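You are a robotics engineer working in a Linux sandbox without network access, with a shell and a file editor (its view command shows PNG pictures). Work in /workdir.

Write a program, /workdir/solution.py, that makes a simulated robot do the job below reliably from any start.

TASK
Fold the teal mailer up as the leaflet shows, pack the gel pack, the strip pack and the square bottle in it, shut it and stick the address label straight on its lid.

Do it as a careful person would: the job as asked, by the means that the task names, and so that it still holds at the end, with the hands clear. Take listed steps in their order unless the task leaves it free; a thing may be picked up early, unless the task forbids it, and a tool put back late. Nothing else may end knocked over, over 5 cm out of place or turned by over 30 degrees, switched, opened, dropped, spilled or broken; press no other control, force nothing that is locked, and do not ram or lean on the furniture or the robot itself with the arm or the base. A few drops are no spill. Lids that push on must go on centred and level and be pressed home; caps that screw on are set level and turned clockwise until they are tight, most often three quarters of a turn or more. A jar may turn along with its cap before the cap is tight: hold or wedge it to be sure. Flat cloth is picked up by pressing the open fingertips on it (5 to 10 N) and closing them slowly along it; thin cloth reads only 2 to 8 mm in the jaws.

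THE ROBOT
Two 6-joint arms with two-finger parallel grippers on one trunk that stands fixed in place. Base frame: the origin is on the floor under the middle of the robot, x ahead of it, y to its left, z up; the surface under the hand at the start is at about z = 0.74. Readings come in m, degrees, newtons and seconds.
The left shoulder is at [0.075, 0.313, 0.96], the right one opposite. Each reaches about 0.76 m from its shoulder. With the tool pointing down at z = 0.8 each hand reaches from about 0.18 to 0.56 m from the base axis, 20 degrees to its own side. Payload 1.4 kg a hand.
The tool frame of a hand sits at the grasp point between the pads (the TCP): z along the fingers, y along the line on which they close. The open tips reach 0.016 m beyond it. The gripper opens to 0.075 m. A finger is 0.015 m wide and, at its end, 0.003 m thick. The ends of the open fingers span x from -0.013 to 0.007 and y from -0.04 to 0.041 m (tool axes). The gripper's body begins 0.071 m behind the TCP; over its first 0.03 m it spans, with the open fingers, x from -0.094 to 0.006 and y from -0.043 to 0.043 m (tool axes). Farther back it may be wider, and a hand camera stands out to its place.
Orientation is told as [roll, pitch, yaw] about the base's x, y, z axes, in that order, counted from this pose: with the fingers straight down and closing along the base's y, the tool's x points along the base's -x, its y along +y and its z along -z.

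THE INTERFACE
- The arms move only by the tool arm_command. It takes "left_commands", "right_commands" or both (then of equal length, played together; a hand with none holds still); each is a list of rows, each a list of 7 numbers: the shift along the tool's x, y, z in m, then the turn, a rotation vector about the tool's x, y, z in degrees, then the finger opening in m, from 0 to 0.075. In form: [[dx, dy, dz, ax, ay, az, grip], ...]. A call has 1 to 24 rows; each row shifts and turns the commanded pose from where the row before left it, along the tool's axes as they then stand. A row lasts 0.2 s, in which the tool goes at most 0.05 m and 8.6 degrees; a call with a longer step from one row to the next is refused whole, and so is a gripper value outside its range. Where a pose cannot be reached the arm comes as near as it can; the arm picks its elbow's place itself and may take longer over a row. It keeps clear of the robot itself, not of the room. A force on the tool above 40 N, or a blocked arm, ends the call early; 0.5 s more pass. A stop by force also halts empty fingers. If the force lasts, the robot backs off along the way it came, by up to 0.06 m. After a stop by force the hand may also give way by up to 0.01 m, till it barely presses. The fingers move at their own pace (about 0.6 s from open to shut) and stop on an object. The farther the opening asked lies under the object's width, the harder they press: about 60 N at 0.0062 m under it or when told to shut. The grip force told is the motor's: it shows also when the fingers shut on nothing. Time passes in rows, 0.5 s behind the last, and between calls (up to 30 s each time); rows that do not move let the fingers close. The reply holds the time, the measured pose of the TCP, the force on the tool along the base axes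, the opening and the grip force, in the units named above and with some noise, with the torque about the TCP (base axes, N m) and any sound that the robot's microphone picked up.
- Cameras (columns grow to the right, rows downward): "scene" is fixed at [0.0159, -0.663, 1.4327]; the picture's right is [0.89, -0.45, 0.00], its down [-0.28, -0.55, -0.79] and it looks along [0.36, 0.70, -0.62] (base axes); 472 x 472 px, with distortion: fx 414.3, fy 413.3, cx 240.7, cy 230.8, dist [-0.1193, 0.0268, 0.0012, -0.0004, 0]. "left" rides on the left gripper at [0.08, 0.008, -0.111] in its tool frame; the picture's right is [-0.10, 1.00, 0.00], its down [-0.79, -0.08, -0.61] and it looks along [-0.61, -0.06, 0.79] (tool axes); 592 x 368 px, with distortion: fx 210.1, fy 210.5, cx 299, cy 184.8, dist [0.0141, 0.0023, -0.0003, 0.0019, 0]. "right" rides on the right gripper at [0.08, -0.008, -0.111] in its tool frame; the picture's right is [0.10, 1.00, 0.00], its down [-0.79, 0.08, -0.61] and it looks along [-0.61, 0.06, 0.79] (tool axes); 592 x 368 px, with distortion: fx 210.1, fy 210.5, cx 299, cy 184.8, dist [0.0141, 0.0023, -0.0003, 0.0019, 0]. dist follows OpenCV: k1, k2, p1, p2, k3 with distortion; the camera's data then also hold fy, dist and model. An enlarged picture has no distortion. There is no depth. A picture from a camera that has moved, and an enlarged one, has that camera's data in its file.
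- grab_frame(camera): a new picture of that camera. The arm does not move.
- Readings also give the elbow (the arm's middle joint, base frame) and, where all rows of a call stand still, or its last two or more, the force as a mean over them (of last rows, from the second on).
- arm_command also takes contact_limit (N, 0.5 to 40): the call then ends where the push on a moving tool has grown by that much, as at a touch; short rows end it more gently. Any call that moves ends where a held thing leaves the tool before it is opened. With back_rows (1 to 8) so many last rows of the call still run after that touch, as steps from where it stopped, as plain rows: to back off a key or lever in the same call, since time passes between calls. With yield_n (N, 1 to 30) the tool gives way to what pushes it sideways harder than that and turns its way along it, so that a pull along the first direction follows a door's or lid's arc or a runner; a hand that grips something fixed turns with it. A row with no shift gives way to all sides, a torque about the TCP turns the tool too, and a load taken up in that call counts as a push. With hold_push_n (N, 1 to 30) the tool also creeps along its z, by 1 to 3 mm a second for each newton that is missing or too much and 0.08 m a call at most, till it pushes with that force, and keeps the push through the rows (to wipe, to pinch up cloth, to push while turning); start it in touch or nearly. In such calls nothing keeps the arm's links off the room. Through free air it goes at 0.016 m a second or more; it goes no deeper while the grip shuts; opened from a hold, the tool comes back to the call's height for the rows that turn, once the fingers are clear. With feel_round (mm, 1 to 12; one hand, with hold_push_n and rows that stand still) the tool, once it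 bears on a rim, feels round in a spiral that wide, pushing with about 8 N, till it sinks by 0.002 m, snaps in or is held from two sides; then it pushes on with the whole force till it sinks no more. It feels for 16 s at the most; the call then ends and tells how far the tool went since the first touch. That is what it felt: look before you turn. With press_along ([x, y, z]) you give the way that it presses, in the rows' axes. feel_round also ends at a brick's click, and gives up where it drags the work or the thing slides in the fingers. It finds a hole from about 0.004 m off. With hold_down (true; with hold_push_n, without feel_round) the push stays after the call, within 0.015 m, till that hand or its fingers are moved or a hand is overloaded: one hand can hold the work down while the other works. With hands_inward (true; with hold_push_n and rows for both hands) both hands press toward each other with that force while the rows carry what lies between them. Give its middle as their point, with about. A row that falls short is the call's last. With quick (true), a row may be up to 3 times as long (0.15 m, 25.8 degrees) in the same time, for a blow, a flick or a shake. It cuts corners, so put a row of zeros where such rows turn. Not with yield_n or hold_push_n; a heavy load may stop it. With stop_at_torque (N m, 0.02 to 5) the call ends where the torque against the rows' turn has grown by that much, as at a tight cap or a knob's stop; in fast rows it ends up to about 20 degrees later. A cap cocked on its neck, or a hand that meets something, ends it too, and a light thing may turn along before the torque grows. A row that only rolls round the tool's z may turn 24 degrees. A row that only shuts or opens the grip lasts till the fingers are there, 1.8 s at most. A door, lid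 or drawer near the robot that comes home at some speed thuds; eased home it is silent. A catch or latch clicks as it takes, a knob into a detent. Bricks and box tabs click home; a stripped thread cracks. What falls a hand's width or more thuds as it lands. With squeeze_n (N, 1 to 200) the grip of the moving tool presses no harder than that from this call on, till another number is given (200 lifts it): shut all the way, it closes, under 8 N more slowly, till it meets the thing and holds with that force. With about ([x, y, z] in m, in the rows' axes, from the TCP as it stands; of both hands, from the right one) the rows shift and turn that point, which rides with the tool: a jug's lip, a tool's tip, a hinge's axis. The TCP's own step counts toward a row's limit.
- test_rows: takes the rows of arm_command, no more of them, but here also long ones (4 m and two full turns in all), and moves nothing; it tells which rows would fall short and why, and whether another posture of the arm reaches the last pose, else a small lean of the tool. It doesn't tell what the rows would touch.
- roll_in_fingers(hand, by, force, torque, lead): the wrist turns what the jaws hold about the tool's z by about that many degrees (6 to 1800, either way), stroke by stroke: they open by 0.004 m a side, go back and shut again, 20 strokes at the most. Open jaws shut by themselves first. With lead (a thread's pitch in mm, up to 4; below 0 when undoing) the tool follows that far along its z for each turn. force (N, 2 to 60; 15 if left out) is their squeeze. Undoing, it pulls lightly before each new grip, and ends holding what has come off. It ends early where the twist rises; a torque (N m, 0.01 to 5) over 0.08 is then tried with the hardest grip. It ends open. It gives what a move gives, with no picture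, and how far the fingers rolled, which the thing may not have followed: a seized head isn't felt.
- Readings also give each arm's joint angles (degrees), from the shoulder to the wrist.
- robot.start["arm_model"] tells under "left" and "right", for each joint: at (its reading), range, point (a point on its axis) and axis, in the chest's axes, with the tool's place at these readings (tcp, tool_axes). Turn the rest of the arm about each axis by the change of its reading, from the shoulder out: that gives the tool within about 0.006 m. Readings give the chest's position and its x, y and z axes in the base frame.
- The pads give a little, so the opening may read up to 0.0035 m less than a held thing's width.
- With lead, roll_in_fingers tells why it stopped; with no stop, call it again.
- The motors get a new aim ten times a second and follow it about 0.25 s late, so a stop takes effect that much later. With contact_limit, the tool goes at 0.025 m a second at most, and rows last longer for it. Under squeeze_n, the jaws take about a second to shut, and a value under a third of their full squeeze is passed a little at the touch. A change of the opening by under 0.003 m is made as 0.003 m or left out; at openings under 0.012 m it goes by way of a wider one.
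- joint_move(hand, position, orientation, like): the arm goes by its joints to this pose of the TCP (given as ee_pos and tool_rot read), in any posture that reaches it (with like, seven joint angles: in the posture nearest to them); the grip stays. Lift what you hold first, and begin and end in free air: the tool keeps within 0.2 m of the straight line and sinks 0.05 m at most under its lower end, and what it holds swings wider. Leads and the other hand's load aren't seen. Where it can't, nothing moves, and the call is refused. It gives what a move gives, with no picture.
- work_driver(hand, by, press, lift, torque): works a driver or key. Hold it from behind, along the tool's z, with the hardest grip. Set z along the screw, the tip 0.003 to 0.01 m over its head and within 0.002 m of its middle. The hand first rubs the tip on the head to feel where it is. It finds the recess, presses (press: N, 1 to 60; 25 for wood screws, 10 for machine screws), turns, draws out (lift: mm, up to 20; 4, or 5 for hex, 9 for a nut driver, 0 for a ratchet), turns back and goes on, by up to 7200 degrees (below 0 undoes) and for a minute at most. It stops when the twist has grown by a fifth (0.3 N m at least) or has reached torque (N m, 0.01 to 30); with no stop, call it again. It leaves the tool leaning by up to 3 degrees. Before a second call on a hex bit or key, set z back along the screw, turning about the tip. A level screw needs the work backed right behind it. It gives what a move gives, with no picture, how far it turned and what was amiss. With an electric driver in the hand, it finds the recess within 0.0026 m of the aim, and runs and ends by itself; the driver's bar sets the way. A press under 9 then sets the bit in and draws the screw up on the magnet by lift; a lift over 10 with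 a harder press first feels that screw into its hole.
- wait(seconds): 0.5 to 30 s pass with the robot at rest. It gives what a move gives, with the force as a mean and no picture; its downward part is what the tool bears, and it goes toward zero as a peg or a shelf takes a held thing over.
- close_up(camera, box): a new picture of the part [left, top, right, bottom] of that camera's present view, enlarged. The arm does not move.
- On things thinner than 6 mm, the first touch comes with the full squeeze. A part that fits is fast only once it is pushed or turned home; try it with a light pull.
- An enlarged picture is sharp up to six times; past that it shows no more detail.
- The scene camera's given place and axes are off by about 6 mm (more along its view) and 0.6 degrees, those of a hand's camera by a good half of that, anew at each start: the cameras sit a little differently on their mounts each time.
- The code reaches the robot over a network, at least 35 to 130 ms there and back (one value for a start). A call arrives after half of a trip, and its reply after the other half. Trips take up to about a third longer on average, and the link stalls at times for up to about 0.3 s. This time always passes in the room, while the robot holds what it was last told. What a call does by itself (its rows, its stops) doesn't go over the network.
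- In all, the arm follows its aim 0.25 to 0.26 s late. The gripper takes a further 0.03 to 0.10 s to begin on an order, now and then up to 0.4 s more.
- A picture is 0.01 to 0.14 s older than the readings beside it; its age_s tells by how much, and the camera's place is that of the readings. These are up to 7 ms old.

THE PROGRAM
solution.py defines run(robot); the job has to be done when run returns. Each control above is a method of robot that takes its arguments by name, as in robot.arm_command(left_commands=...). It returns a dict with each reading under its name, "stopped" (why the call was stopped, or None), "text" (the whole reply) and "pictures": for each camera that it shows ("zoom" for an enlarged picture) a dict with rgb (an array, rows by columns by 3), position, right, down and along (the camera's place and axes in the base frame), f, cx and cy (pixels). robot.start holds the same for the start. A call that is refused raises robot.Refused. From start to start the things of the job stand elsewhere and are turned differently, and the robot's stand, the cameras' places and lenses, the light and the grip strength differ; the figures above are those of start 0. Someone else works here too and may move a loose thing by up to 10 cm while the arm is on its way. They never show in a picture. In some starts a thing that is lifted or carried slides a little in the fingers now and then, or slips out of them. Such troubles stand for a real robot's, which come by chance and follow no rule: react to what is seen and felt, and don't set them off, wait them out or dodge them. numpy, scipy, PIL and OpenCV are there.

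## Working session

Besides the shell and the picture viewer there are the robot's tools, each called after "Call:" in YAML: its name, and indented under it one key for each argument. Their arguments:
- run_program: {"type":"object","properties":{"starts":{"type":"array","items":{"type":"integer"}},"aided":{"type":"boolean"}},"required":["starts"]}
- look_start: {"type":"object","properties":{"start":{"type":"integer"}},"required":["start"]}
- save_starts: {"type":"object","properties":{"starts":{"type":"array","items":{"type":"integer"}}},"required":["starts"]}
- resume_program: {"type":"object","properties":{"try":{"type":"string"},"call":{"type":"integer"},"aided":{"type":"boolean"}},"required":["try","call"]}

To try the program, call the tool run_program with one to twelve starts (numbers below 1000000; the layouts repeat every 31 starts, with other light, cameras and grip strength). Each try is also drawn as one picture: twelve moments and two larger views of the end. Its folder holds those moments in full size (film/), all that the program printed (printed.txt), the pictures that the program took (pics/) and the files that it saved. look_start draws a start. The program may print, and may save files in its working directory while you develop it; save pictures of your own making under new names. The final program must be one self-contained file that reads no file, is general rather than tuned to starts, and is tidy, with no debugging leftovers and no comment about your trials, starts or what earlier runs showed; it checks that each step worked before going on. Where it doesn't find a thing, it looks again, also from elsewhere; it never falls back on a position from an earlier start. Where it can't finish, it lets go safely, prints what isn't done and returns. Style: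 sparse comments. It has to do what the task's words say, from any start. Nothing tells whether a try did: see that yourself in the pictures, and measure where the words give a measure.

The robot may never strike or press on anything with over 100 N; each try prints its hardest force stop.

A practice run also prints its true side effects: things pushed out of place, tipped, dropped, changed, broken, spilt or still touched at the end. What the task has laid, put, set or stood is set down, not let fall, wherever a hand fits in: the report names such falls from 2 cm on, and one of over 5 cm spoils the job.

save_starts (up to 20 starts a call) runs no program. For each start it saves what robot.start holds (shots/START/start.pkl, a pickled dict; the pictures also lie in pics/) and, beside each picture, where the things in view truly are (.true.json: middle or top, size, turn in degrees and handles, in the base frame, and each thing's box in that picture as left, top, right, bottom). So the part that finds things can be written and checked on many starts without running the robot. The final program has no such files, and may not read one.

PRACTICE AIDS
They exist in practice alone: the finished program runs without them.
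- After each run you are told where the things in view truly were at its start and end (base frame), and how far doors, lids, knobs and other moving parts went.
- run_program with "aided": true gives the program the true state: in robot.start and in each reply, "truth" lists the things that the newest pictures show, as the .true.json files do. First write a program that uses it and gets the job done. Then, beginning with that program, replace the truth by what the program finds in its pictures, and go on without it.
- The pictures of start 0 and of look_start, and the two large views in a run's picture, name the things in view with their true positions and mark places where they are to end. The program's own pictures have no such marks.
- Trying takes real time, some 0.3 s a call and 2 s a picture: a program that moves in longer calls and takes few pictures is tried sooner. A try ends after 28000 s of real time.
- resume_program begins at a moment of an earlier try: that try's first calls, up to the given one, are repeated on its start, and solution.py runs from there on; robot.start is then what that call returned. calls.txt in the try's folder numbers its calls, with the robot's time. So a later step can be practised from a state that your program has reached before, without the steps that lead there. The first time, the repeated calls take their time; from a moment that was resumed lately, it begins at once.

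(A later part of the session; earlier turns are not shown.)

```bash
cd /workdir && cat dev/devtools.py dev/build.py dev/dry.py dev/show.sh dev/logs.sh dev/lib.py exp/e31.py exp/e28.py; tail -30 solution.py
```

```text
import pickle, time, traceback
np.set_printoptions(precision=1, suppress=True, linewidth=200)
_LOG = open('log.txt', 'w')
class Spy:
    def __init__(self, robot):
        self.r = robot; self.start = robot.start; self.Refused = robot.Refused; self.n = 0; self.base = 0; self.truth = {}; self.last = robot.start
        self.take(robot.start)
    def take(self, r):
        self.fresh = {t['name']: t for t in r.get('truth', [])}
        self.truth.update(self.fresh)
    def __getattr__(self, name):
        def call(**k):
            self.n += 1
            r = getattr(self.r, name)(**k)
            self.take(r)
            if 'clock' in r: self.last = r
            odd = [l for l in r['text'].split('\n') if not l.startswith(('left_', 'right_', 'chest', 'clock', 'right joints', 'left joints')) and 'times; it has' not in l and 'stops so far' not in l and l.strip()]
            if (odd or r['stopped']) and name not in ('grab_frame',): log('   !', name, (r['stopped'] or '')[:70], [o[:150] for o in odd if not o.startswith('stopped')])
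            return r
        return call
SPY = None
def log(*a):
    a = [round(float(v), 2) if isinstance(v, (float, np.floating)) else v for v in a]
    print(f'[{SPY.n}]' if SPY else '', *a, file=_LOG, flush=True)
SHORT = {'teal mailer ' + k: v for k, v in {'front wall': 'front', 'back wall': 'back', 'lid': 'lid', 'tuck flap': 'flap'}.items()}
for _s, _n in ((1, 'right'), (-1, 'left')):
    for _k, _v in {'front ear': 'front ear', 'back ear': 'back ear', 'lid wing': 'wing', 'outer wall': 'outer', 'wall top': 'top', 'inner wall': 'inner'}.items():
        SHORT[f'teal mailer {_n} {_k}'] = (_v, _s)
def nm(n): return n if isinstance(n, str) else {'front ear': 'fe', 'back ear': 'be', 'wing': 'w', 'outer': 'o', 'top': 't', 'inner': 'i'}[n[0]] + 'LR'[n[1] > 0]
def true_folds(fresh=True): return {SHORT[k]: t['now'] for k, t in (SPY.fresh if fresh else SPY.truth).items() if k in SHORT}
def truth_line():
    m = SPY.truth.get('teal mailer')
    if not m: return ''
    return f"{m['centre']} {m['yaw']} t{m['tilt']} " + ' '.join(f'{nm(k)}={v:.0f}' for k, v in true_folds().items() if abs(v) > .5)
def state(job, arm):
    B = inv(job.sight.place)
    return f"{arm.name[0]} at {apply(B, arm.at[:3, 3])} goal {apply(B, arm.goal[:3, 3])} F {B[:3, :3] @ arm.force} w {arm.width:.1f}"
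def snap(job, tag, cams=('scene',), focus=None, arm=None):
    got = {}
    for cam in cams:
        if cam == 'scene':
            c, r = focus or ((0, 40, 40), 170)
            shot = job.sight.zoom('scene', apply(job.sight.place, vec(*c) + r * np.vstack([np.eye(3), -np.eye(3)]) * (1, 1, .6)), 0)
        else: shot = job.sight.shoot(cam)
        got.update(SPY.fresh)
        im = np.ascontiguousarray(shot.rgb[..., ::-1]).astype('u1')
        if cam != 'scene': im = np.ascontiguousarray(im[::-1, ::-1])
        cv2.imwrite(f's{SPY.n:03d}_{tag}.jpg', im)
    SPY.fresh = got
    log(tag, truth_line(), '|', state(job, arm) if arm else '')
def save(job, tag):
    d = {k: v for k, v in vars(job).items() if k not in ('robot', 'body', 'left', 'right', 'sight', 'cards')}
    d = {k: ('Pinch', v.name, v.flip, v.along, v.radius, v.slant) if isinstance(v, Pinch) else v for k, v in d.items()}
    pickle.dump(dict(n=SPY.n + SPY.base, job=d, left=vars(job.left), right=vars(job.right), x=job.sight.x, P=job.sight.P, mount=job.sight.mount,
                     pictures={c: {**p, 'rgb': np.asarray(p['rgb']).shape} for c, p in SPY.start['pictures'].items()}), open(f'state_{tag}.pkl', 'wb'))
    log('SAVED', tag)
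def restore(blob):
    import base64
    d = pickle.loads(base64.b64decode(blob))
    SPY.base = d['n']
    r = SPY.wait(seconds=0.5)
    SPY.start = {**r, 'pictures': {c: {**p, 'rgb': np.zeros(p['rgb'], 'u1')} for c, p in d['pictures'].items()}}
    job = Job(SPY)
    vars(job).update({k: Pinch(*v[1:]) if isinstance(v, tuple) and v[:1] == ('Pinch',) else v for k, v in d['job'].items()}); vars(job.left).update(d['left']); vars(job.right).update(d['right'])
    job.sight.mount = d['mount']; job.sight.keep(d['x'], d['P']); job.body.note(r)
    return job
def run(robot):
    global SPY
    SPY = Spy(robot); t0 = time.time()
    try:
        experiment(restore(BLOB) if BLOB else Job(SPY))
    except Exception:
        log(traceback.format_exc()); print('EXC')
    log('real', time.time() - t0, 'cpu', time.process_time())
import os
START = int(os.getcwd().split('start')[-1]) if 'start' in os.getcwd() else 0
def ang(*names): f = true_folds(); return ','.join(f'{f[n]:.0f}' if n in f else '?' for n in names)
def tf(name): return true_folds(False).get(name, 0)
def sync(job, place=True, cam='scene'):
    """take the folds (and the place if it has moved) from the truth"""
    for k, v in true_folds(False).items(): job.sight.expect(k, v, 3)
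    m = SPY.truth['teal mailer']; T = flat(m['centre'][0] * 1000, m['centre'][1] * 1000, m['yaw'])
    d = inv(job.sight.place) @ T
    if np.linalg.norm(d[:2, 3]) > 4 or abs(bearing(d[:, 0])) > 1.6: job.sight.expect_place(T, 3); log('moved', d[:2, 3], bearing(d[:, 0]))
def wrench(job, arm):
    q = inverse(arm.side, arm.read)[0]; given = inverse(arm.side, arm.sent)[0] - q
    tau = (given - FRICTION * arm.slack) * STIFFNESS
    W = np.array([rotvec(forward(arm.side, q + d) @ inv(forward(arm.side, q))) for d in np.eye(6) / 100]) * 100
    s = np.linalg.lstsq(np.c_[levers(arm.side, q), W * 100] / (STIFFNESS * FRICTION)[:, None], tau / (STIFFNESS * FRICTION), rcond=0.02)[0]
    B = job.sight.place[:3, :3].T
    return f"F{B @ s[:3]} M{(B @ s[3:] * 10).round()}cNm ft{(B @ SPY.last[arm.name + '_ft_torque'] * 100).round()} dR{B @ rotvec(arm.goal @ inv(arm.at))} dp{B @ (arm.goal - arm.at)[:3, 3]} w{arm.width:.1f}"
def look(job, cam, spread=6):
    S = job.sight; shot = S.shoot(cam); old = S.place
    for k, v in true_folds(False).items(): S.expect(k, v, 2)
    S.expect_place(S.place, spread); r = S.fit([shot], (14, 10, 6, 4, 3)); d = inv(old) @ S.place
    log('look', cam, r, d[:3, 3], bearing(d[:, 0]))
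def true_things(job, edge):
    job.edge = edge
    for n, size in (('gel pack', (90, 48, 17)), ('strip pack', (85, 36, 17)), ('square bottle', (85, 30, 30))):
        t = SPY.truth.get(n)
        if t: job.things[n] = solid(pose(np.array(t['centre']) * 1000, turn(Z * t['yaw'])), size)
    t = SPY.truth['address label']; T = pose(np.array(t['centre']) * 1000, turn(Z * t['yaw']))
    job.things['feeder'] = solid(T @ pose((0, 25, -37)), (120, 143, 75), 15)
def err(job):
    m = SPY.truth['teal mailer']; d = inv(flat(m['centre'][0] * 1000, m['centre'][1] * 1000, m['yaw'])) @ job.sight.place
    f = job.sight.folds
    return f"err {d[:3, 3]} {bearing(d[:, 0]):.1f} " + ' '.join(f'{nm(k)}={v:.0f}({f[k] - v:+.0f})' for k, v in true_folds(False).items() if abs(v) > 3 or abs(f[k] - v) > 3)
import sys,glob,base64,pickle
src=''.join(open(f).read() for f in sorted(glob.glob('src/*.py')))
blob=None
if len(sys.argv)>2:
    raw=open(sys.argv[2],'rb').read();blob=base64.b64encode(raw);print('resume at call',pickle.loads(raw)['n'])
open('solution.py','w').write(src+open('dev/devtools.py').read()+f'\nBLOB={blob!r}\n'+open(sys.argv[1]).read())
compile(open('solution.py').read(),'s','exec')
"""dry.py exp/eN.py state.pkl : runs an experiment with a perfect fake robot"""
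import sys,time
exec(open('/workdir/dev/lib.py').read())
job=offline(sys.argv[2]) if sys.argv[2].endswith('pkl') else blank(*eval(sys.argv[2]))
class Fake:
    start=job.robot.start; Refused=RuntimeError; t=0; truth={}
    def arm_command(self,**k): Fake.t+=.6+.2*len(k.get('left_commands') or k.get('right_commands')); return dict(stopped=None,text='')
    def wait(self,seconds): Fake.t+=seconds
    def grab_frame(self,camera): return self.start
    def close_up(self,camera,box): return dict(pictures=dict(zoom=self.start['pictures'][camera]))
SPY=job.robot=job.body.robot=job.sight.robot=Fake()
def _note(self,r):
    for a in (self.left,self.right): a.read=a.wanted; a.width=max(3,a.grip)
    return r
Body.note=_note
Sight.fit=lambda self,*a,**k:1
Shot.overlap=lambda self,place,folds:-abs(folds['front']-52)
_move=Body.move
def _mv(self,paths,**k):
    if '-v' in sys.argv:
        n=max(map(len,paths.values()))
        sc=[{a:(lambda m:m if isinstance(m,Aim) else Aim(m))(p[min(i,len(p)-1)]) for a,p in paths.items()} for i in range(n)]
        for s in sc:
            for a,m in s.items():
                if m.grip is None: s[a]=Aim(m.T,a.grip,m.push,m.folds)
        print('   move',sys._getframe(1).f_back.f_lineno,[a.name for a in paths],job.room(sc,NAMES).min(0).round())
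    return _move(self,paths,**k)
Body.move=_mv
snap=lambda *a,**k:None
err=truth_line=state=wrench=ang=lambda *a,**k:''
def true_things(job,edge): job.edge=edge
def save(job,tag):
    d={k:('Pinch',v.name,v.flip,v.along,v.radius,v.slant) if isinstance(v,Pinch) else v for k,v in vars(job).items() if k not in ('robot','body','left','right','sight','cards')}
    pickle.dump(dict(n=0,job=d,left=vars(job.left),right=vars(job.right),x=job.sight.x,P=job.sight.P,mount=job.sight.mount),open(f'/tmp/dry_{tag}.pkl','wb'))
_log=log
def log(*a):
    if a[0] not in ('follow','look'): _log(*a)
exec(open(sys.argv[1]).read())
t0=time.time()
try: experiment(job)
finally: print('robot time',round(Fake.t),'cpu',round(time.time()-t0,1))
#!/bin/bash
# usage: show.sh [start] [cols] [scale] [glob]
cd /workdir; d=$(ls -d runs/*_start${1:-*} | sort | tail -1); echo $d; date +%T; cut -c1-${W:-260} $d/log.txt
ls $d/${4:-s*}.jpg >/dev/null 2>&1 && python3 dev/mont.py pics/m.png ${2:-5} ${3:-0.65} $d/${4:-s*}.jpg
#!/bin/bash
# usage: logs.sh [grep -v pattern]; logs of the newest run
cd /workdir; n=$(ls runs | sort | tail -1 | cut -d_ -f1); date +%T
for d in runs/${n}_*; do echo "== $d"; grep -Ev "${1:-\] (calib|fit|blank) }" $d/log.txt | cut -c1-${W:-220}; done
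import glob,pickle,sys
exec(''.join(open(f).read() for f in sorted(glob.glob('/workdir/src/*.py'))))
np.set_printoptions(precision=1,suppress=True,linewidth=200)
def offline(path):
    d=pickle.load(open(path,'rb'));st=pickle.load(open('/workdir/shots/0/start.pkl','rb'))
    job=Job(type('R',(),dict(start=st)))
    vars(job).update({k: Pinch(*v[1:]) if isinstance(v, tuple) and v[:1] == ('Pinch',) else v for k, v in d['job'].items()}); vars(job.left).update(d['left']); vars(job.right).update(d['right'])
    job.sight.mount=d['mount'];job.sight.keep(d['x'],d['P']);return job
def log(*a): print(*[round(float(v),2) if isinstance(v,(float,np.floating)) else v for v in a])
def blank(x=450,y=0,yaw=-90,folds={}):
    job=Job(type('R',(),dict(start=pickle.load(open('/workdir/shots/0/start.pkl','rb')))))
    job.sight.expect_place(flat(x,y,yaw),1)
    for k,v in folds.items(): job.sight.expect(k,v,1)
    for a in (job.left,job.right): a.restart(job.rest_pose(a));a.read=a.wanted;a.grip=0
    return job
def experiment(job):
    job.fold_side(1); save(job, 'right')
def experiment(job):
    job.sight.shoot('scene'); true_things(job, 356)
    log({k: v.mean(0) for k, v in job.things.items()})
    job.fold_front(); save(job, 'front')
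    job.fold_back(); save(job, 'back')
    m = SPY.truth['teal mailer']; T = flat(m['centre'][0] * 1000, m['centre'][1] * 1000, m['yaw'])
    d = inv(job.sight.place) @ T
    if np.linalg.norm(d[:2, 3]) > 4 or abs(bearing(d[:, 0])) > 1.6: job.sight.expect_place(T, 3); log('moved', d[:2, 3], bearing(d[:, 0]))
def wrench(job, arm):
    q = inverse(arm.side, arm.read)[0]; given = inverse(arm.side, arm.sent)[0] - q
    tau = (given - FRICTION * arm.slack) * STIFFNESS
    W = np.array([rotvec(forward(arm.side, q + d) @ inv(forward(arm.side, q))) for d in np.eye(6) / 100]) * 100
    s = np.linalg.lstsq(np.c_[levers(arm.side, q), W * 100] / (STIFFNESS * FRICTION)[:, None], tau / (STIFFNESS * FRICTION), rcond=0.02)[0]
    B = job.sight.place[:3, :3].T
    return f"F{B @ s[:3]} M{(B @ s[3:] * 10).round()}cNm ft{(B @ SPY.last[arm.name + '_ft_torque'] * 100).round()} dR{B @ rotvec(arm.goal @ inv(arm.at))} dp{B @ (arm.goal - arm.at)[:3, 3]} w{arm.width:.1f}"
def look(job, cam, spread=6):
    S = job.sight; shot = S.shoot(cam); old = S.place
    for k, v in true_folds(False).items(): S.expect(k, v, 2)
    S.expect_place(S.place, spread); r = S.fit([shot], (14, 10, 6, 4, 3)); d = inv(old) @ S.place
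    log('look', cam, r, d[:3, 3], bearing(d[:, 0]))
def true_things(job, edge):
    job.edge = edge
    for n, size in (('gel pack', (90, 48, 17)), ('strip pack', (85, 36, 17)), ('square bottle', (85, 30, 30))):
        t = SPY.truth.get(n)
        if t: job.things[n] = solid(pose(np.array(t['centre']) * 1000, turn(Z * t['yaw'])), size)
    t = SPY.truth['address label']; T = pose(np.array(t['centre']) * 1000, turn(Z * t['yaw']))
    job.things['feeder'] = solid(T @ pose((0, 25, -37)), (120, 143, 75), 15)
def err(job):
    m = SPY.truth['teal mailer']; d = inv(flat(m['centre'][0] * 1000, m['centre'][1] * 1000, m['yaw'])) @ job.sight.place
    f = job.sight.folds
    return f"err {d[:3, 3]} {bearing(d[:, 0]):.1f} " + ' '.join(f'{nm(k)}={v:.0f}({f[k] - v:+.0f})' for k, v in true_folds(False).items() if abs(v) > 3 or abs(f[k] - v) > 3)

BLOB=b'gASVTeUAAAAAAAB9lCiMAW6US0+MA2pvYpR9lCiMBnRoaW5nc5R9lCiMCGdlbCBwYWNrlIwWbnVtcHkuX2NvcmUubXVsdGlhcnJheZSMDF9yZWNvbnN0cnVjdJSTlIwFbnVtcHmUjAduZGFycmF5lJOUSwCFlEMBYpSHlFKUKEsBS8ZLA4aUaAqMBWR0eXBllJOUjAJmOJSJiIeUUpQoSwOMATyUTk5OSv////9K/////0sAdJRiiUKQEgAARFfJXHV+gUBjGhek4UhsQAAAAAAAHIdARFfJXHV+gUBjGhek4UhsQAAAAAAAYIdARFfJXHV+gUBjGhek4UhsQAAAAAAApIdAucKpo0k7gUAsnDqp8rNrQAAAAAAAHIdAucKpo0k7gUAsnDqp8rNrQAAAAAAAYIdAucKpo0k7gUAsnDqp8rNrQAAAAAAApIdALy6K6h34gED0HV6uAx9rQAAAAAAAHIdALy6K6h34gED0HV6uAx9rQAAAAAAAYIdALy6K6h34gED0HV6uAx9rQAAAAAAApIdApJlqMfK0gEC8n4GzFIpqQAAAAAAAHIdApJlqMfK0gEC8n4GzFIpqQAAAAAAAYIdApJlqMfK0gEC8n4GzFIpqQAAAAAAApIdAGQVLeMZxgECEIaW4JfVpQAAAAAAAHIdAGQVLeMZxgECEIaW4JfVpQAAAAAAAYIdAGQVLeMZxgECEIaW4JfVpQAAAAAAApIdAj3Arv5ougEBNo8i9NmBpQAAAAAAAHIdAj3Arv5ougEBNo8i9NmBpQAAAAAAAYIdAj3Arv5ougEBNo8i9NmBpQAAAAAAApIdAr6n9WY1bgUBrh02axURtQAAAAAAAHIdAr6n9WY1bgUBrh02axURtQAAAAAAAYIdAr6n9WY1bgUBrh02axURtQAAAAAAApIdAJBXeoGEYgUA0CXGf1q9sQAAAAAAAHIdAJBXeoGEYgUA0CXGf1q9sQAAAAAAAYIdAJBXeoGEYgUA0CXGf1q9sQAAAAAAApIdAmoC+5zXVgED8ipSk5xpsQAAAAAAAHIdAmoC+5zXVgED8ipSk5xpsQAAAAAAAYIdAmoC+5zXVgED8ipSk5xpsQAAAAAAApIdAD+yeLgqSgEDEDLip+IVrQAAAAAAAHIdAD+yeLgqSgEDEDLip+IVrQAAAAAAAYIdAD+yeLgqSgEDEDLip+IVrQAAAAAAApIdAhFd/dd5OgECMjtuuCfFqQAAAAAAAHIdAhFd/dd5OgECMjtuuCfFqQAAAAAAAYIdAhFd/dd5OgECMjtuuCfFqQAAAAAAApIdA+cJfvLILgEBVEP+zGlxqQAAAAAAAHIdA+cJfvLILgEBVEP+zGlxqQAAAAAAAYIdA+cJfvLILgEBVEP+zGlxqQAAAAAAApIdAGvwxV6U4gUBz9IOQqUBuQAAAAAAAHIdAGvwxV6U4gUBz9IOQqUBuQAAAAAAAYIdAGvwxV6U4gUBz9IOQqUBuQAAAAAAApIdAj2cSnnn1gEA8dqeVuqttQAAAAAAAHIdAj2cSnnn1gEA8dqe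VuqttQAAAAAAAYIdAj2cSnnn1gEA8dqeVuqttQAAAAAAApIdABNPy5E2ygEAE+MqayxZtQAAAAAAAHIdABNPy5E2ygEAE+MqayxZtQAAAAAAAYIdABNPy5E2ygEAE+MqayxZtQAAAAAAApIdAej7TKyJvgEDMee6f3IFsQAAAAAAAHIdAej7TKyJvgEDMee6f3IFsQAAAAAAAYIdAej7TKyJvgEDMee6f3IFsQAAAAAAApIdA76mzcvYrgECV+xGl7exrQAAAAAAAHIdA76mzcvYrgECV+xGl7exrQAAAAAAAYIdA76mzcvYrgECV+xGl7exrQAAAAAAApIdA< truncated 61464 characters >oitDjr/NO1I7epSGv0865YX9Oom/vL6EItmDkz/YHMBc8dVlv25dMygcwyE/E9+u+4aNjL+jj9KZrWeIPwzZvjt+84U/iZhVx42wjj+ISqcYYIFyP1x4wtbkvm+/zg05ohUUYb/1Iz4B/c6OP7TsilT1y4a/GPYAbrThib9EozM/BKVyv0agN55innO/LFdzgyzfaL8wsVZvAvLMv3U8VVGkMrK/zBT84oUUuD9WkpVeR1NMPz7f9nCibY4/xPq7QFEonz+ruN1WndOSv8zJDakRTLi/ehIj3rdrob98r4jxytKyPqkVfLnLPws/Z4ivs5Wesj76UbYk4sBxP39etAnLln8/kJyGQHygZb/YGQLc2ynSPkiKajcKRnU+HRRvuwtTqr5/4XnWEg22PhKSLeMfZnU+F+S7QdKGhr53FmngpmaGvnSeA7WZeb2+E/+i4hQbsL5SDiEd84S5PsdK6BwUYdu+Y1bJkBFpy770K0+7C8vIvl75HIKKiLQ/ILlnJ5kWsj+tT/vAr3bAv6LeAlLVzps/QZJ8TeK7f79ttPkWzW6rv2LbZP0yhZi/apC5NLzjvT/+HVk1B3nIvzJHZy3Uwag/RLrzEfgaWD+ShwnkbjagP7bMrTCPjKs/tXjMZGb7sD8J/bNtkhXDP9pyRp0qCp4/b5M+chBbkr8dhAiHnoN8v8VoFolX+aS/XyChso5isj8rldGcTgPKPytDZZVVnKE/oiPLyQ/ihz8zsMQyCHeBP+NPa+1ZhOi/qaddPV2Tw7/JKVjog3CZv4p6D1mEI3O/XC5wmTJ1h79oqd1WndOSv1mRheUsjPE/JG1aVboNtz8DTbwS2lSTPxq/xj1GbOG+yHHt8vEgQD+QkN1AFrwNv2IpCjwwgZy/Gy5Gy0jQpD/np5f0CU+jv18P+yGGdA4/Cw7foY216742Sb2jLKS8PujlImvA9+I+XBRpAKNq+b6QjCVDH7rovsN3jeWaB+e+2RS5wPhPyj6iiV0eJUe5vhMKoMKn46a+gpsdsC+r+r7jl2FbuaHrvpviMe6OhOi+NUx1tfX7wD+Se/1bzzS7v18pjG/BU8k/TSNPQ95Gr78ZjtMNb8+CP7YzoGyDpVU/QT1DUqyHwz+DIr4XxQa9P62gIlDM1si/4tGPx1DWsT89+YF2pTyCP4wbY4WTZIy/AsFPhZYGm78k01qpnP2zv79ENYYdRNC/eMr8hvnTor+xjv/CxcSDP+gEVktlDl6/+g/Lb/fGcD/zItyrwC2lPxNmH2kxxtA/kgh+h1z7mT+yyZnDtLtjv5NWwL/8MWe/6CD57Muv7j8Mv+W2SrL0P8Imbl501eu/S25q2Cn6bj+XfTdo5pe0v/HDDakRTLi/jYxaVboNtz8PQDUzhQr7P5CbwcNOc70/IBDbJCN0zz4qlShmgrIQv1FxdEBvWjY/mJ+bxwegpD8/rmc0Z7eZP4k6U+1a1ZS/apvyakcm+L7qzcm6OwXFPoG+zGi4V+2+451JO1Vp7b7iz4jL/54RvwE6+C0ZJf++G6u5DNBq+779DNg9Byrhvg65QLoptvs+2/fX5hoY5T73bv/XRgQXPxJOMYD1Agc/T9MZpJW7BD9TrgGB68aKP/M7gHwmT4S/buBMbe+jkT/vfjzN4wc/v7h0Cy1xjls/7XU4waqmkj95AVY8n4KMPwF34/syUpA/uMPNHP5Hmb94VNNLZ15qP9eJ3ctZpie/OthOstCOkj8F81bE+hyOvx07F9i2EYu/mAXKbwZdkr9mbYkZQMB2vy5dqLWdlXM/0zU4Ql0tZT9sb7LWGHOTv3C3hRoAFo4/cpDwN25mkT8ZM83BLd14PyBkZBcLAXk/b8suwrRQbj+t53e14XfbPzE1kqgk+6o/+M9zjvbMvL/7pJVWhBVpvwy2iqyxkZq/gRIj3rdrob8dZ7wS2lSTP5ulwcNOc70/S317g7eMqj+3fpwtp3u1vmebMuNVFuS+jdl1ewSIyr5pBqgYMDZrv8F+zJH223w/6DdW9pc7ir9IeBR2O1Gmv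o0F0QlfTYa+xSyIhNXYtD5GO6P4lTejPsyGBa3Pxte+7EjpFtfcx77givHsMHLFvm4J82ak1aQ+Y/3uOzp6uL5drn/JaoyavsZ8eAX6wNI+ukMAdoGo0D4vxnSf8PbOPiHMqmrUwIY+ilaQbtBT375dG2Tapjfmvl1lPD8BEfI+SzORfp5FoL4uxvceoUC0vnSwBrAAprg+eMGGU09t4r4C67AeIMfovqNQOaWyjvQ+8RFRMZfXn74qCbcbDba9vmNoNvcwFZ8+GyT7pLnLfz76fRODiOO/vkvd1SnWCZu+9sgOyE8mdD5p/UtDsaahvoIkqwK9YLI+1xo3lVkmmD45fal0lKDGvjEKn6FNYp2+uX8nNemRrb5b8I1zZZWtPkjf1AT8XdC+clvOMNPHCr8G6xV+i34UvyaIn+Mh5ZY+q2ufIv+6oz5qPonxytKyPodwxj1GbOG+J8vZJCN0zz5Dh50tp3u1vjeBcCumNho/enW5/AeyQj57UUgYnnoyvreUPfgl2a8+r0ztkCjDWL5E1vrbZWR2vnYqRCiSWvY9R41WjusfDb77VUzit1/2PUO7m3f1wOs9aeVPSjhXAr6OcYG6YyHgvUNypqAY4tO9HMJT9jJx9T24hYx0CTz1vZMneD+1iv29Ji1fVkxsH74/Hvf7xWoGvsM3hTuUjAK+pZiKALKqrL6GvQWKbMOxPkIflrg/7bO+SScLfWNYDb+ucZ2Ds0wEPwA9XbsyU/C+E8lZVzvE6r5q0epoCcHRvrZ2g19toe4+TfgZDIZTDb+H1TbdtHD6vmy0KarbytY+SgFTwiE64r5uycAuTqwRv+hFNEettAM/m/oGVc1V+r61ESklgGuwPnprPhm1nuA+vxUet3tz4j42J84dqhYavx4N/1ltFQc/eFg7rQnPAr8CuPTNwimQPiC4nzF8Eua+AopOVkBYSz/tISLxbwE2v5FRmARVVZi+y9InwVNi3r7ryqDLIEMQv3QjfLnLPws/d3Tt8vEgQD8HaShmgrIQv/jrMuNVFuS+jdS5/AeyQj5AcmYjHgEaP0dPSsw+DoK+eqqhdBiZ8r4a4ccZfRH1vrktIZQSwt++ML8kdvCRc76fLadt28ZDPsJ+ua9Q5zi+sIfN2F8qVr7bsIkeP/WAPhn0s8h6eWk+IzQyaox1ZT4LE7YIWlJVPrzygwZPWiw+RrGL6P46Ub5NMqIF2SVpPpVFfwhmQlY+wHlfQr+dUz7Fr6qzXTHuvozn5bVuZ/k+1wQiS7HXFL/J7jl14+sbPwNeLrk6+BA/dRsSsgzX774EYt/oX2rcvpJyvjI2yO++lMbLPEDoDj9OaXnFF6ERv0XvUJHTEhA/7h4ZktoKBL838sGhWYH4vtZkHpCjruS+pjOytVQax74zRfLbQUTevjEUApNQH+Q+lewTryfqtj485wxLOoQGv+S62ts2ic2+89SszRbM8r5EEj0t1VuhPvYE0lCAavE+YeI4NHrn0T6afLAztd4FP/POdh6+XVe/Gftl+kXdIr+NRNbw51oWv/CUVbR2bdO+LLixs5Wesj4uZ91AFrwNv3ZYdEBvWjY/ZXF3ewSIyr4VWkgYnnoyvtVGSsw+DoK+8WBAp7cNGj/wWz2/rR7bvj8j7vb/JAw/RDrw9bHy477x46zXpsBYvh2lZD8N0zk+6DcWu6AyUD4qjYze2vJCPu4q/ciiCno+kfRcoa+GZj5cS2TZfqVjPkPF8J6tFfM9Pp5q1BxqUL5vSChMd4NSvqSBv/7dt26+hOl2itYkWr7sHJ5+/e5WvmOmyn/l4Tk/WPodxY0reb+vksc6cIuFP+YCR6BRZHK/J49ah1H9Qb+8IEmrYKRgP/huNyLV1GU/Do3ZbGcbTj9P2JMhPbtev5gQtsa2k2M/M90QwqpVIL+VCUpZ4HNQv316A8btwHO/UaXsa8PHS7+qejSBBrl5PyGaFA3AA/k+EchnZ3skXD8DaEOKYmtIP+6Hovj9FUq/5nrtTH9UWb/W6B21MS1BP35OGb36mEO/k44+30ryOD/jrFkdyBUdv08U6b43m7s/+dJXFWDX1T/zLUUepvvIPyZQgWWet44/erlwllgldL/EVbYk4sBxPxs8CjwwgZy/B6GbxwegpD+2C6gYMDZrv3GiPvgl2a8+vamhdBiZ8r748Du/rR7bvjEZboAhxsQ/4ELnqSxnZ7/i7VwuIVRzv+ra6KUN1uO+dFv8MWsIt76lNohUqUPAvjVugZtlRYs+VhKLjefr7L5UungMHXvUvnh0VJOd5dC+ZPAVIpYstz7Df52AnyzQvi7v3GMzDJq+emi5RlQPkr595F1fMkTAPh4XVDwa+b0+nWkaPgKmMr+yWIiBmRpNP+b22aTOTFu/wva5VICNPD/vimD24okdv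wH//91fXVG/llJajx5POr9TaXTVStBJv3yhGrPoPk8/XYbays6vRr9ylBnd6zUPP9gmZlTpKx6//UmoLV3ZTj/h71nG02xGP95dmFOriV4/xICP5JUKND+jLYI5Rvg0v4kXHlw7Xh+/IwdOL/wlUz+n1QzC7O1DP2I4Ht2ck1c/v1xGLaNXND98Txxl+Gg3v2phaPDiZzO/0VI9RkWDzD/ujoC9HCKyvxLH2KahyJY/Xsxyxcdfa79z53CsENaFv6BhtAnLln8/TDdGy0jQpD/Ov2c0Z7eZP612zJH223w/S0TMkCjDWL5iuccZfRH1viYq7vb/JAw/OFjnqSxnZ78o2aq36cnTP38hFrK3Wdm/w9HCO/gl+j7JLWa3jiuMvrcQl6v7lPu+DQ2J7yqe+b6T6z8fGwPqPuHErXlt368+XBdugzF9hj72Hbp3byLEvt8Vosy4Fca+zRw6fAyIwj4Fw59DPS7IvkTvX8yef7e+dqGycJ5osr6Xsaj8HpE3Pz+Yg2lupSu/chT3/VAZOz9N8+jehMAMv6vDoiI8Q9E+WgDF2MfLI7+ukjeqL18Uv8Izro70oEU/ZCp/IGH/Sb9t7biJEIhHPxztCAMcGSQ/wDqsaL7US7+Xb00148AWPx7guLqkfjG/HAk7rCKWU7/YLIY3rsUiv2RuNNg/yQG/1dudrTMj/b6piUY1cl4SP958oyHBBVK/CE04zwSIQb/Di0Qtrjk9v5nlslTw9wq/HPR+aPtyBj/HF9b/ao6tv1f3fKTQP7K/IQufzQqsrL+yg79CPsxsv81uJMUKymU/damGQHygZb+4rJf0CU+jvwJCU+1a1ZS/MjFW9pc7ir+QOf7bZWR2vjDjIZQSwt++c2jw9bHy474A5VwuIVRzv2ghFrK3Wdm/7JYJa7B54T9h8Cqf8gAMv88g7mOwxpc+L1agNziHAz/hLOEUjioBP5QqncTTNQK/vEBLpk3A5L6GFqeOfVPgvt2K2zIOiJk+yVEcGHYk3z6clEZjq0aJPn1ON0NoNdg+g6yOdec/wD7l3DlhnSC6Pugyi9LGaMq+M2cZSHvE2D6sUHpY9dznvhDJrCgZtaM+4VxPLRYV4z7cyu8xhfPJPsSi1L34TcK+lsHUGOfzsb7NQpsdBNKpPtrd9V4Qh9S+HIju1Ye93L4ULg+3yAXEvvJfUY3AHeM+tY6bpSSi4r5gAe1a4WDVPpDNttbuvMq+w66lxwK9zr5PKip4oOSAvuqJOJ18Sd++ALEWdh5a6b7bLtdCxw3aPosGVgAqdtK+PZqHO1sMzD4JoJgMC8qmvoZfhnajGhQ/bSftnaLzEr9VTD0g0wnPPnKU01Ef6r2+kpnzpqRK2r6rGwLc2ynSPqoW+yGGdA4/DpTyakcm+L5AoBR2O1Gmvn67RCiSWvY98LQkdvCRc77y7KzXpsBYvhfc6KUN1uO+utDCO/gl+j5d8Cqf8gAMv7UZSSDkLxo/eTLb228PNr7MP5E6eKg9PkQi+3FKuF4+0nsBDvqnTD4yA6PYYh88Pok2Z3WGlzg+FDtXflE/P77QrFuQeIhEPphczg853Vg+wcQwuE3XQj71h8Qv4v0wPjgJ22gpAC0+2acRu8BLrz69vohw6B62vszaTN7o0rE+QdrsPalVsT4h3rzIRlmwvsg9Iwvnv5w+vvLIHs13rD7M9ksRP+C7vtaClEvqtbY+zp9fhacdoj59iMxexh+0Pg1wyQ1TzKA+M16asevy1j66P3FY+WqhPkkjG6PV6My+1SjyT/RCcj5vI3mcFrG+vrA0X+VjzbG+CRqMQpfmyj4WYmChxs/PPmSkxk0V3LY+XByFNYnptj69Wn2Phze4vvOzpImwgIc+WQA7My4G5D62Z5TvoyPDPhnjXJvX4uG+UJCFIO/ufL61oquO1WWCPsEAazcKRnU+cQvfoY21674os8m6OwXFPvRl0QlfTYa+ZXxWjusfDb74Kqdt28ZDPiKpZD8N0zk+yGj8MWsIt746Uma3jiuMvs0z7mOwxpc+UjLb228PNr76kgubYDQaP0+uj8Hi6jI+T5F4AbCxFD7UqYUnQIphPtPwyy1gqkw+HD4D9M/ESD7U1mzGeqoxPiUsiUjBm+E97w0Y9v5dHb5d4v9LdbPlPZbAZLHbab29OjwETs0Zp70uCJJoYOebPl9FZvlxD7K+Wz0HWrA5wj6cxiwCaPbGvuAGtb5mKNG+rf2mfoY2lL4CNTuMyFy5vubBbu3AkoO+V2xz32SLvb7TEroirBTJPmeSQGeNv7S+vCMwbu4nwz5w8KQikNDUviOGLJuTWrU+8fz6IZOTsD5r0wPD7AulPuE9l+8NCL8+ngCSpQv/nz5CZKVnLlDCvsvxqy7A+p6+sgEU4e3dxL4Xw+Ca5AaVv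vlI6xXLRaQ+A8HAJN9opj4lfwDFPIy/vsDj05XZu90+WLsfpDT61T6VbMcvN0OyPiVizjcgG5Q+GDRvuwtTqr6lHb2jLKS8PjW1zGi4V+2+zEeIhNXYtD4PUkzit1/2PTmEua9Q5zi+rTwWu6AyUD5MLohUqUPAvgwQl6v7lPu+AVagNziHAz/WQJE6eKg9Pm+uj8Hi6jI++S62RQ0yGj8avVHRXpxQPlUS3vKGdWY+1h7GNNGGTT7pqfHrFsBIPshkbn2yzwE+qsUVYgo42b27/5pCbUbxvace76CtWDG+lKIXe5P6Ir4Srz2b0csgviDhKrLAdaU+ODN570mVz74W/91JboPePiIgB6p9Aty+lTSKnul4u74zEXALTNGJPrQmfkOHwES+uwgBgVwMfz5RoZW4wKOyvkFD1JcBMrM+Ry8Egxegn77gUcANBAa9PmsWowoaj0Q+wm6O+eTQsL6kwL18kynQPqw1vCrN4Zm+nHrqrfd2cz6+gzooLGhmvkqtQ036WtY+jid29Lyusb7m2GtzEwidPsmmHj9SYJe+a/lR9XWYvb5Vrn9FPYCxvhXroQ4bkQA/4p6WmMdiBz8FUSH+g2/TPmacdriS8cU+iPk6VXZnvb53znnWEg22PoXiImvA9+I+04xJO1Vp7b6pf6P4lTejPhapnHf1wOs9+InN2F8qVr7Yj4ze2vJCPrzZgZtlRYs+5QuJ7yqe+b6bLOEUjioBP68i+3FKuF4+15N4AbCxFD7ovFHRXpxQPvu/T6aDMho/JS0wzGW6YD4KlNtN3C1IPlD649tzfEQ+NgQU3dO9Ib6/a3uGaZfdPYJmBdE6uxQ+QNRSSOU9Rb7Kf7DugdkwvoM7V7RmMi2+tFUa9Aktwr6ITIq7bXbLPjo5c373ENO+32eGYN++wr4FM09ZzqPivjq3S/i8JKa+WHOn7RzotL5YR3lPInjPPnyw26d7Gey+TKpZQ/h+8z5o1qbNw1jkvsi/iapoHc0+ZrYWBkwM2D669XUPWgmTPrJ//nGk0cC+xqhNWLT6qD4m0OR9iHnCvpk+W3EFpaS++fjdahd10T5sH4+q6X/lvsD6QdVJH/i+ynJ4Ne8K1r4UVT+/S8O9vk7mIRut9Io+gp4chWl/Lr8l1XSUrK8tP+i3XWAkhPk+oe/ScTGp7z6K5qKKvD/tPrSUEOMfZnU+IJVpAKNq+b4a44jL/54Rv1NYBK3Pxte+WJdRSjhXAr6XzYkeP/WAPpxL/ciiCno+jQOLjefr7L5IZEAfGwPqPvcsncTTNQK/EUABDvqnTD5CrIUnQIphPu4R3vKGdWY+eyYwzGW6YD7tIqHLEx4aP3faZVpsQ4W+0+4PI/Rbgr7BvYJpNq0ivpbeQuSdRUG+8xgUW/+JSb4UQ3PUWEppvh1eK45RX1W+aGzTaDKGUr4yReuzcC+5vlpJwyMG+bk+kT5rvAWUwb5ZkU4IfHauvv3Ajdb4lsO+nxX9b4IBoD6JHl+OOROgvukEQlRfzbE+cWzv0qdz0L6uhuYAsyTcPt0ksy84VdC+s2uHkmqwpT6aSVBhvNTXPuojlJED872+gHeuub9Psb59JmFUokCdviIgr/kKVcG+PPWh1qxiqL7TwwJ4wHjNPta55E6MQ9u+sVWfeKHo5L6B8OFKlX7JvgKymGOw97S+ZoYAqngnnb4Ccn5OsLgYv9WhjGJswxs/Ysle2Ce64z77Wl6E8cncPvdL/Odmwtc+9QegQdKGhr4isCRDH7rovpOs+S0ZJf++AE3sFtfcx77OVoC6YyHgvRubs8h6eWk+1Atdoa+GZj6cTnkMHXvUvg+WqHlt368+sCBLpk3A5L6Z0qLYYh88Pgbtyy1gqkw+dCHGNNGGTT5XgttN3C1IPqDPZVpsQ4W+IKnj8EQxGj+6JwgWjclzvsZ3p7sfRgi+VbmcSE53ML4zGVz3MeU2vjuWb6XD81O+p6kaRFmwQL4pG2qvNAk9vhuDyJtg/re+sb1SX6Lrtj51laGK1hq/vpx+Ho5vCKq+eK2V9Thmv75sj2V1IseiPoxKZU1fHqG+qTtFYmYuqT7uBQNiq2nJvtZbPeekpdc+3aUVaEiLy74/bYRnW/2gPm+8KCz8F9Y+MmBNHwLVvL4VowOZgYutvpQNHJ75yp2+9hPf8mYGwL6ix9dFo8umvotD2Py83so+or66WZSo2L5PCP0USRbivirVYt0H38a+OF9yZHTksr76HewEb9CcvlpD5+9j7RS/AIzIGK1jGD8qwLqCIKnhPgfv7dL5Qdk+QLrm1e1E1D5M9mjgpmaGvlyNjeWaB+e+ia+5DNBq+74qjPHsMHLFvnhFqKAY4tO94TQyaox1ZT7BSmTZfqVjPsBxVJOd5dC+QhVugzF9hj4lFqeOfVPgv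o01Z3WGlzg+Nz4D9M/ESD4XqvHrFsBIPiH749tzfEQ+bOwPI/Rbgr70KAgWjclzvjmfsziBMho/TZvKAa8VA76xpwgapK4svmCpd36bATS+/HkNrsbgUL7qwnRIIUk8vjMovIDNoDi+FgZ+zYm8a74zRv+UPxGlvi2fbS8MRai+VhgTiY/Xrz46sWTKU73CvqAXK31Sjqm+x3En0pnhxb4OZz9Ikf9kPlK1WzQjmsC+5hBmcWPGxD6fLuDp98SzPuBtca/oYr8+syrpqkb2zb7kf95+VUjZPpGgRSq6pNk+B2Kkk0tZxD5qu7K5d0e5PgzCpCYUMnE+Hoq/7rCo1r4euEDkbE69PsuAMongKMW+rcQUhpmwqD4R0rnnnxq/PguvU4rWGbA+ZEb1QEsxA78BEiuMB0/rvpgDUH0WTe8+Ebak9NuDlr6F6ck1N2y8PgaVA7WZeb2+tQ25wPhPyj7LG9g9ByrhvmPl8mak1aQ+zlVT9jJx9T2gAbYIWlJVPtqg8p6tFfM9JPMVIpYstz7qJLp3byLEvtWp2zIOiJk+8ztXflE/P75I1mzGeqoxPv5obn2yzwE+jwMU3dO9Ib5l8IFpNq0ivqHUqLsfRgi+qZDKAa8VA77F2ZGYPzMaP5V3Be0n1zg+nf+G2BNQJD72mznY1ARmPmnsamfzHVI+FeP3pxxaTz5GqB13CSC1Puq2RvU/2MS+CaIPbq81wT48y9TbC8DCPhYBvO/+cb0+t2lAnGJitL6vvv66KVi8Pq63eJkjd6a+3/CpomLhuD7b7RiRMOi7vjpcj4Rjtcw+i+VeHfvwn77/hvYoAonFPv0iDhflLrW+SBNFCslWx76wwItVsvmovrZc7JQs26a+7VwJJsAYq74B1CY5eefTPmH9AB2HzLY+/Z/K7nhXkr7lgaBHtNykPgHv28gaZr2+X0hv+XVNoL4smaH2d+DlPuosJcxW8eK+fiiXiw+V9r6hVMewFuq3vuzd0d/ZR56+Nuqi4hQbsL6JF10eJUe5vomyQLoptvs+lCHvOzp6uL44eIx0CTz1vX7vgwZPWiw+8KJq1BxqUL4AhZ2AnyzQvuUeosy4Fca+qlQcGHYk3z6UrFuQeIhEPo4fiUjBm+E9Qr4VYgo42b1kKHuGaZfdPaoHQ+SdRUG+N7ucSE53ML4HpggapK4svrF4Be0n1zg+IeSbdqwyGj/mdOTJqj9LPpRpXz5plGE+NSNDmKK2SD5nN47OpFdFPh5ru93dXWa+jETnUUKctL4uzacdWRamPqjC0GjZUa0+jy2/6+84sD6J7NOibSrAvi7/qkXvXqs+MvG4vSqzyb5TBnNwU5fXPltGEiAWaNe+5KGIrDe+tz5XKo4+lySnvot1+qUwcNG+8kiVROjTiT7KyZymvMWzvvyn0B5nz2K+/hi/fVB2uT4Nx9M6a72gPhYe+Ptln7i+KW/anvPbqT6ybhBiI0/RPuM5wH9otJQ+8LZHSnJzkT58ICaIOaKmPrjO4AKU2uw+AMnK1MmaAb93UwZ7olagPsRzwY3r9cC+jxG/l4J4qL4eEyEd84S5PmEPn8Kn46a+2PXX5hoY5T5L1H/JaoyavosieD+1iv29g62L6P46Ub7ASShMd4NSvoJA3WMzDJq+Gxs6fAyIwj54q0Zjq0aJPsdczg853Vg+Kg8Y9v5dHb6rAZtCbUbxvWBjBdE6uxQ+mDUUW/+JSb7NElz3MeU2vuKpd36bATS+xgCH2BNQJD7cdOTJqj9LPj9W+EREMxo/KqCGREkVVz4cRenUNplAPo0yHZxOsDw+Vu2UFGwmxj56PN4ACyfUPp8D7cjvIu6+K6eSfIc6+T5MvDns+xbWPpAun7ZXVMg+hv6wsLsUyD7h3xxP4eLSPrdxuTN9cNu+UUXlCXOixT60hy8CABjdPoNu9istFMq+oVdhr05b7L59lFpdROf1vqWKm+GvefG+ozzQJtyi4r6lnnjZQlXRPgklaYWl3sk+zfb1vytI8L4593/SwjXUvvqNAuGWoOS+12kzUv9EwL6QT9Pn58fXPo32Xy0lGME+cPwkafQn9z7tG2DuD9L3vsHF871zp/6+eVcH2dOw0b7XWqW7F6q2vqJk5xwUYdu+Rb8dsC+r+r65a//XRgQXP1DKdgX6wNI+GjBiVkxsH74we6EF2SVpPgzjv/7dt26+k2WWRlQPkr7RaqFDPS7IvnjrNkNoNdg+FncwuE3XQj4AsP5LdbPlPQ0I76CtWDG+M8xSSOU9Rb6VM3PUWEppviN8b6XD81O+wG4NrsbgUL4EmDnY1ARmPsdmXz5plGE+SKuGREkVVz6AbupsByIaP3G2AHekP4K+XBeoex3Tf76TH+vV4su8Pp9KpFekfos+OLz89Y+SxL6Fau1M62jhP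m4cBHfq5sA+uAW4BXA6wD6a51YLIdDFPhs++YxRCsg+l7GrjFc90b5viKw/gia2Pv7UGyndB74++S4YN8rjt76S3ACJJfvevlrmzGgl/eW+dAaeG7FN3b4zLa4HW1zSvh8GRPLwxsM+Jq0x6TFtuT4bkBxrrf3kvjBRBStE3cq+nS/EGfwm074pORcG91O1vjHqsUCAW84+k59UyLdYtj7BA6WWOE7/PrLqI9xJlMU+xWtrmgaP676SpZs+wEC6vn6g4md+Hb2+sUrJkBFpy74+jWFbuaHrvtRKMYD1Agc/DzoAdoGo0D55/Pb7xWoGvpFNfwhmQlY+zOB2itYkWr7S111fMkTAPpr7X8yef7e+8q+Odec/wD6OiMQv4v0wPmy9ZLHbab29i6MXe5P6Ir5agbDugdkwvkJqK45RX1W+gKIaRFmwQL63wnRIIUk8vqXsamfzHVI+kiNDmKK2SD5SRenUNplAPi20AHekP4K++S4nkwEyGj8/BYZpL0pxvjUejYkQzLo+AUINJw1Nfr5N8VcJUZG6voqG+vuJHd0+49KzeoW1vD64hcWEkHK9PifI/7vGN8Q+dugg7Kr2xT6LsV5Yi4HPvj3vqkqfsrM+U3ILhHXQuT6717NWGl2zvlFHtSmWqNu+LuszC1xt474lljabyyvZvmOJ8K2wLdC+rcBq6oPPwT585xt0tyW2PlntGUtJk+K+KVxURt+Dxr4No4VFlNbQvjFx0SaT1bG+r0Vf4uLgyj4/RLlKIrmzPg2i3bKjPP4+RLRoVuoTxz6xwVPBQkTpvhCoIzSMVbe+GQZfYcgZvL4gI0+7C8vIvlHWMe6OhOi+8NEZpJW7BD+JtnSf8PbOPmUYhTuUjAK+14FfQr+dUz7UGZ5+/e5WvjkMVDwa+b0+X6yycJ5osr6D3TlhnSC6PgYK22gpAC0+6EIETs0Zp72rrz2b0csgvoc9V7RmMi2+YlPTaDKGUr5SC2qvNAk9vgonvIDNoDi+geP3pxxaTz6eN47OpFdFPqYyHZxOsDw+xw2oex3Tf75DBYZpL0pxvopiya0KMxo/lHSUYowFbW91bnSUfZQoaEdoCWgMSwCFlGgOh5RSlChLAUsESwSGlGhXiUOAYjlVB9vnuL81sBoyjibpv3oxTU/eieO/hsE8GHo+VEAT8j9qI9nvPwyQiPmKlbO/9OTVClzGrr/AN2inGi0fQGCVBfqmbUE/mrExZwui47+OTqRB+0TpP5BPo63Jrl/AAAAAAAAAAAAAAAAAAAAAAAAAAAAAAAAAAAAAAAAA8D+UdJRiaH1oCWgMSwCFlGgOh5RSlChLAUsESwSGlGhXiUOA7QMAjKTHuD+aHO8nOCTpv+ga2HmDjeO/jEhlM0yzU0BgubU3iNnvPy8Zy28ykbM/H7QsmYlorj9QdhN9ZScgwJSk6rsOlwU/Ul5jeBql478EF7/umkLpP7B4z+PiqV/AAAAAAAAAAAAAAAAAAAAAAAAAAAAAAAAAAAAAAAAA8D+UdJRidYwIcGljdHVyZXOUfZQojAVzY2VuZZR9lCiMCHBvc2l0aW9ulGgJaAxLAIWUaA6HlFKUKEsBSwOFlGhXiUMYjgbwFkhQ1D8bL90kBoHjP4qw4emVsvo/lHSUYowFcmlnaHSUaAloDEsAhZRoDoeUUpQoSwFLA4WUaFeJQxghsHJoke3uv+LplbIMcdC/AAAAAAAAAACUdJRijARkb3dulGgJaAxLAIWUaA6HlFKUKEsBSwOFlGhXiUMYMZkqGJXUyb8jSnuDL0zoP3rHKTqSy+O/lHSUYowFYWxvbmeUaAloDEsAhZRoDoeUUpQoSwFLA4WUaFeJQxifzarP1VbEP8WPMXctIeO/TfOOU3Qk6b+UdJRijAFmlEdAeqGZmZmZmowCY3iUR0BuFmZmZmZmjAJjeZRHQGzZmZmZmZqMAmZ5lEdAepGZmZmZmowEZGlzdJRoCWgMSwCFlGgOh5RSlChLAUsFhZRoV4lDKEOtad5xir6/U5YhjnVxmz9hMlUwKqlTPy1DHOviNjq/AAAAAAAAAACUdJRijAVtb2RlbJSMBnJhZGlhbJSMBWFnZV9zlEc/uBBiTdLxqowDcmdilE3YAU3YAUsDh5R1jAVyaWdodJR9lCiMCHBvc2l0aW9ulGgJaAxLAIWUaA6HlFKUKEsBSwOFlGhXiUMY+aBns+pzzT85RUdy+Q/Bv6yL22gAb/E/lHSUYowFcmlnaHSUaAloDEsAhZRoDoeUUpQoSwFLA4WUaFeJQxie76fGSze5v7n8h/Tb1+8/xY8xdy0hbz+UdJRijARkb3dulGgJaAxLAIWUaA6HlFKUKEsBSwOFlGhXiUMY9+RhodY06T+ppE5AE2GzP+PHmLuWkOM/lHSUYowFY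WxvbmeUaAloDEsAhZRoDoeUUpQoSwFLA4WUaFeJQxifq63YX3bjP3ZxGw3gLbA/w2SqYFRS6b+UdJRiaOFHQGpDMzMzMzOMAmN4lEdAcrAAAAAAAIwCY3mUR0BnGZmZmZmajAJmeZRHQGpQAAAAAACMBGRpc3SUaAloDEsAhZRoDoeUUpQoSwFLBYWUaFeJQyj/If32deCMP0hQ/Bhz12I/YTJVMCqpM7/FjzF3LSFfPwAAAAAAAAAAlHSUYowFbW9kZWyUjAZyYWRpYWyUjAVhZ2Vfc5RHP7mZmZmZmZpo701wAU1QAksDh5R1jARsZWZ0lH2UKIwIcG9zaXRpb26UaAloDEsAhZRoDoeUUpQoSwFLA4WUaFeJQxilvcEXJlPFP5ayDHGsi98/XdxGA3gL8T+UdJRijAVyaWdodJRoCWgMSwCFlGgOh5RSlChLAUsDhZRoV4lDGLdif9k9ebg/XwfOGVHa7z9N845TdCSHP5R0lGKMBGRvd26UaAloDEsAhZRoDoeUUpQoSwFLA4WUaFeJQxhiodY07zjpPzBMpgpGJbW/wTkjSnuD4z+UdJRijAVhbG9uZ5RoCWgMSwCFlGgOh5RSlChLAUsDhZRoV4lDGPmgZ7Pqc+M/0ETY8PRKqb9cj8L1KFzpv5R0lGJo4UdAakMzMzMzM4wCY3iUR0BysAAAAAAAjAJjeZRHQGcZmZmZmZqMAmZ5lEdAalAAAAAAAIwEZGlzdJRoCWgMSwCFlGgOh5RSlChLAUsFhZRoV4lDKP8h/fZ14Iw/SFD8GHPXYj9hMlUwKqkzv8WPMXctIV8/AAAAAAAAAACUdJRijAVtb2RlbJSMBnJhZGlhbJSMBWFnZV9zlEc/uZmZmZmZmmjvTXABTVACSwOHlHV1dS4='
def experiment(job):
    job.fold_side(1); save(job, 'right')
```

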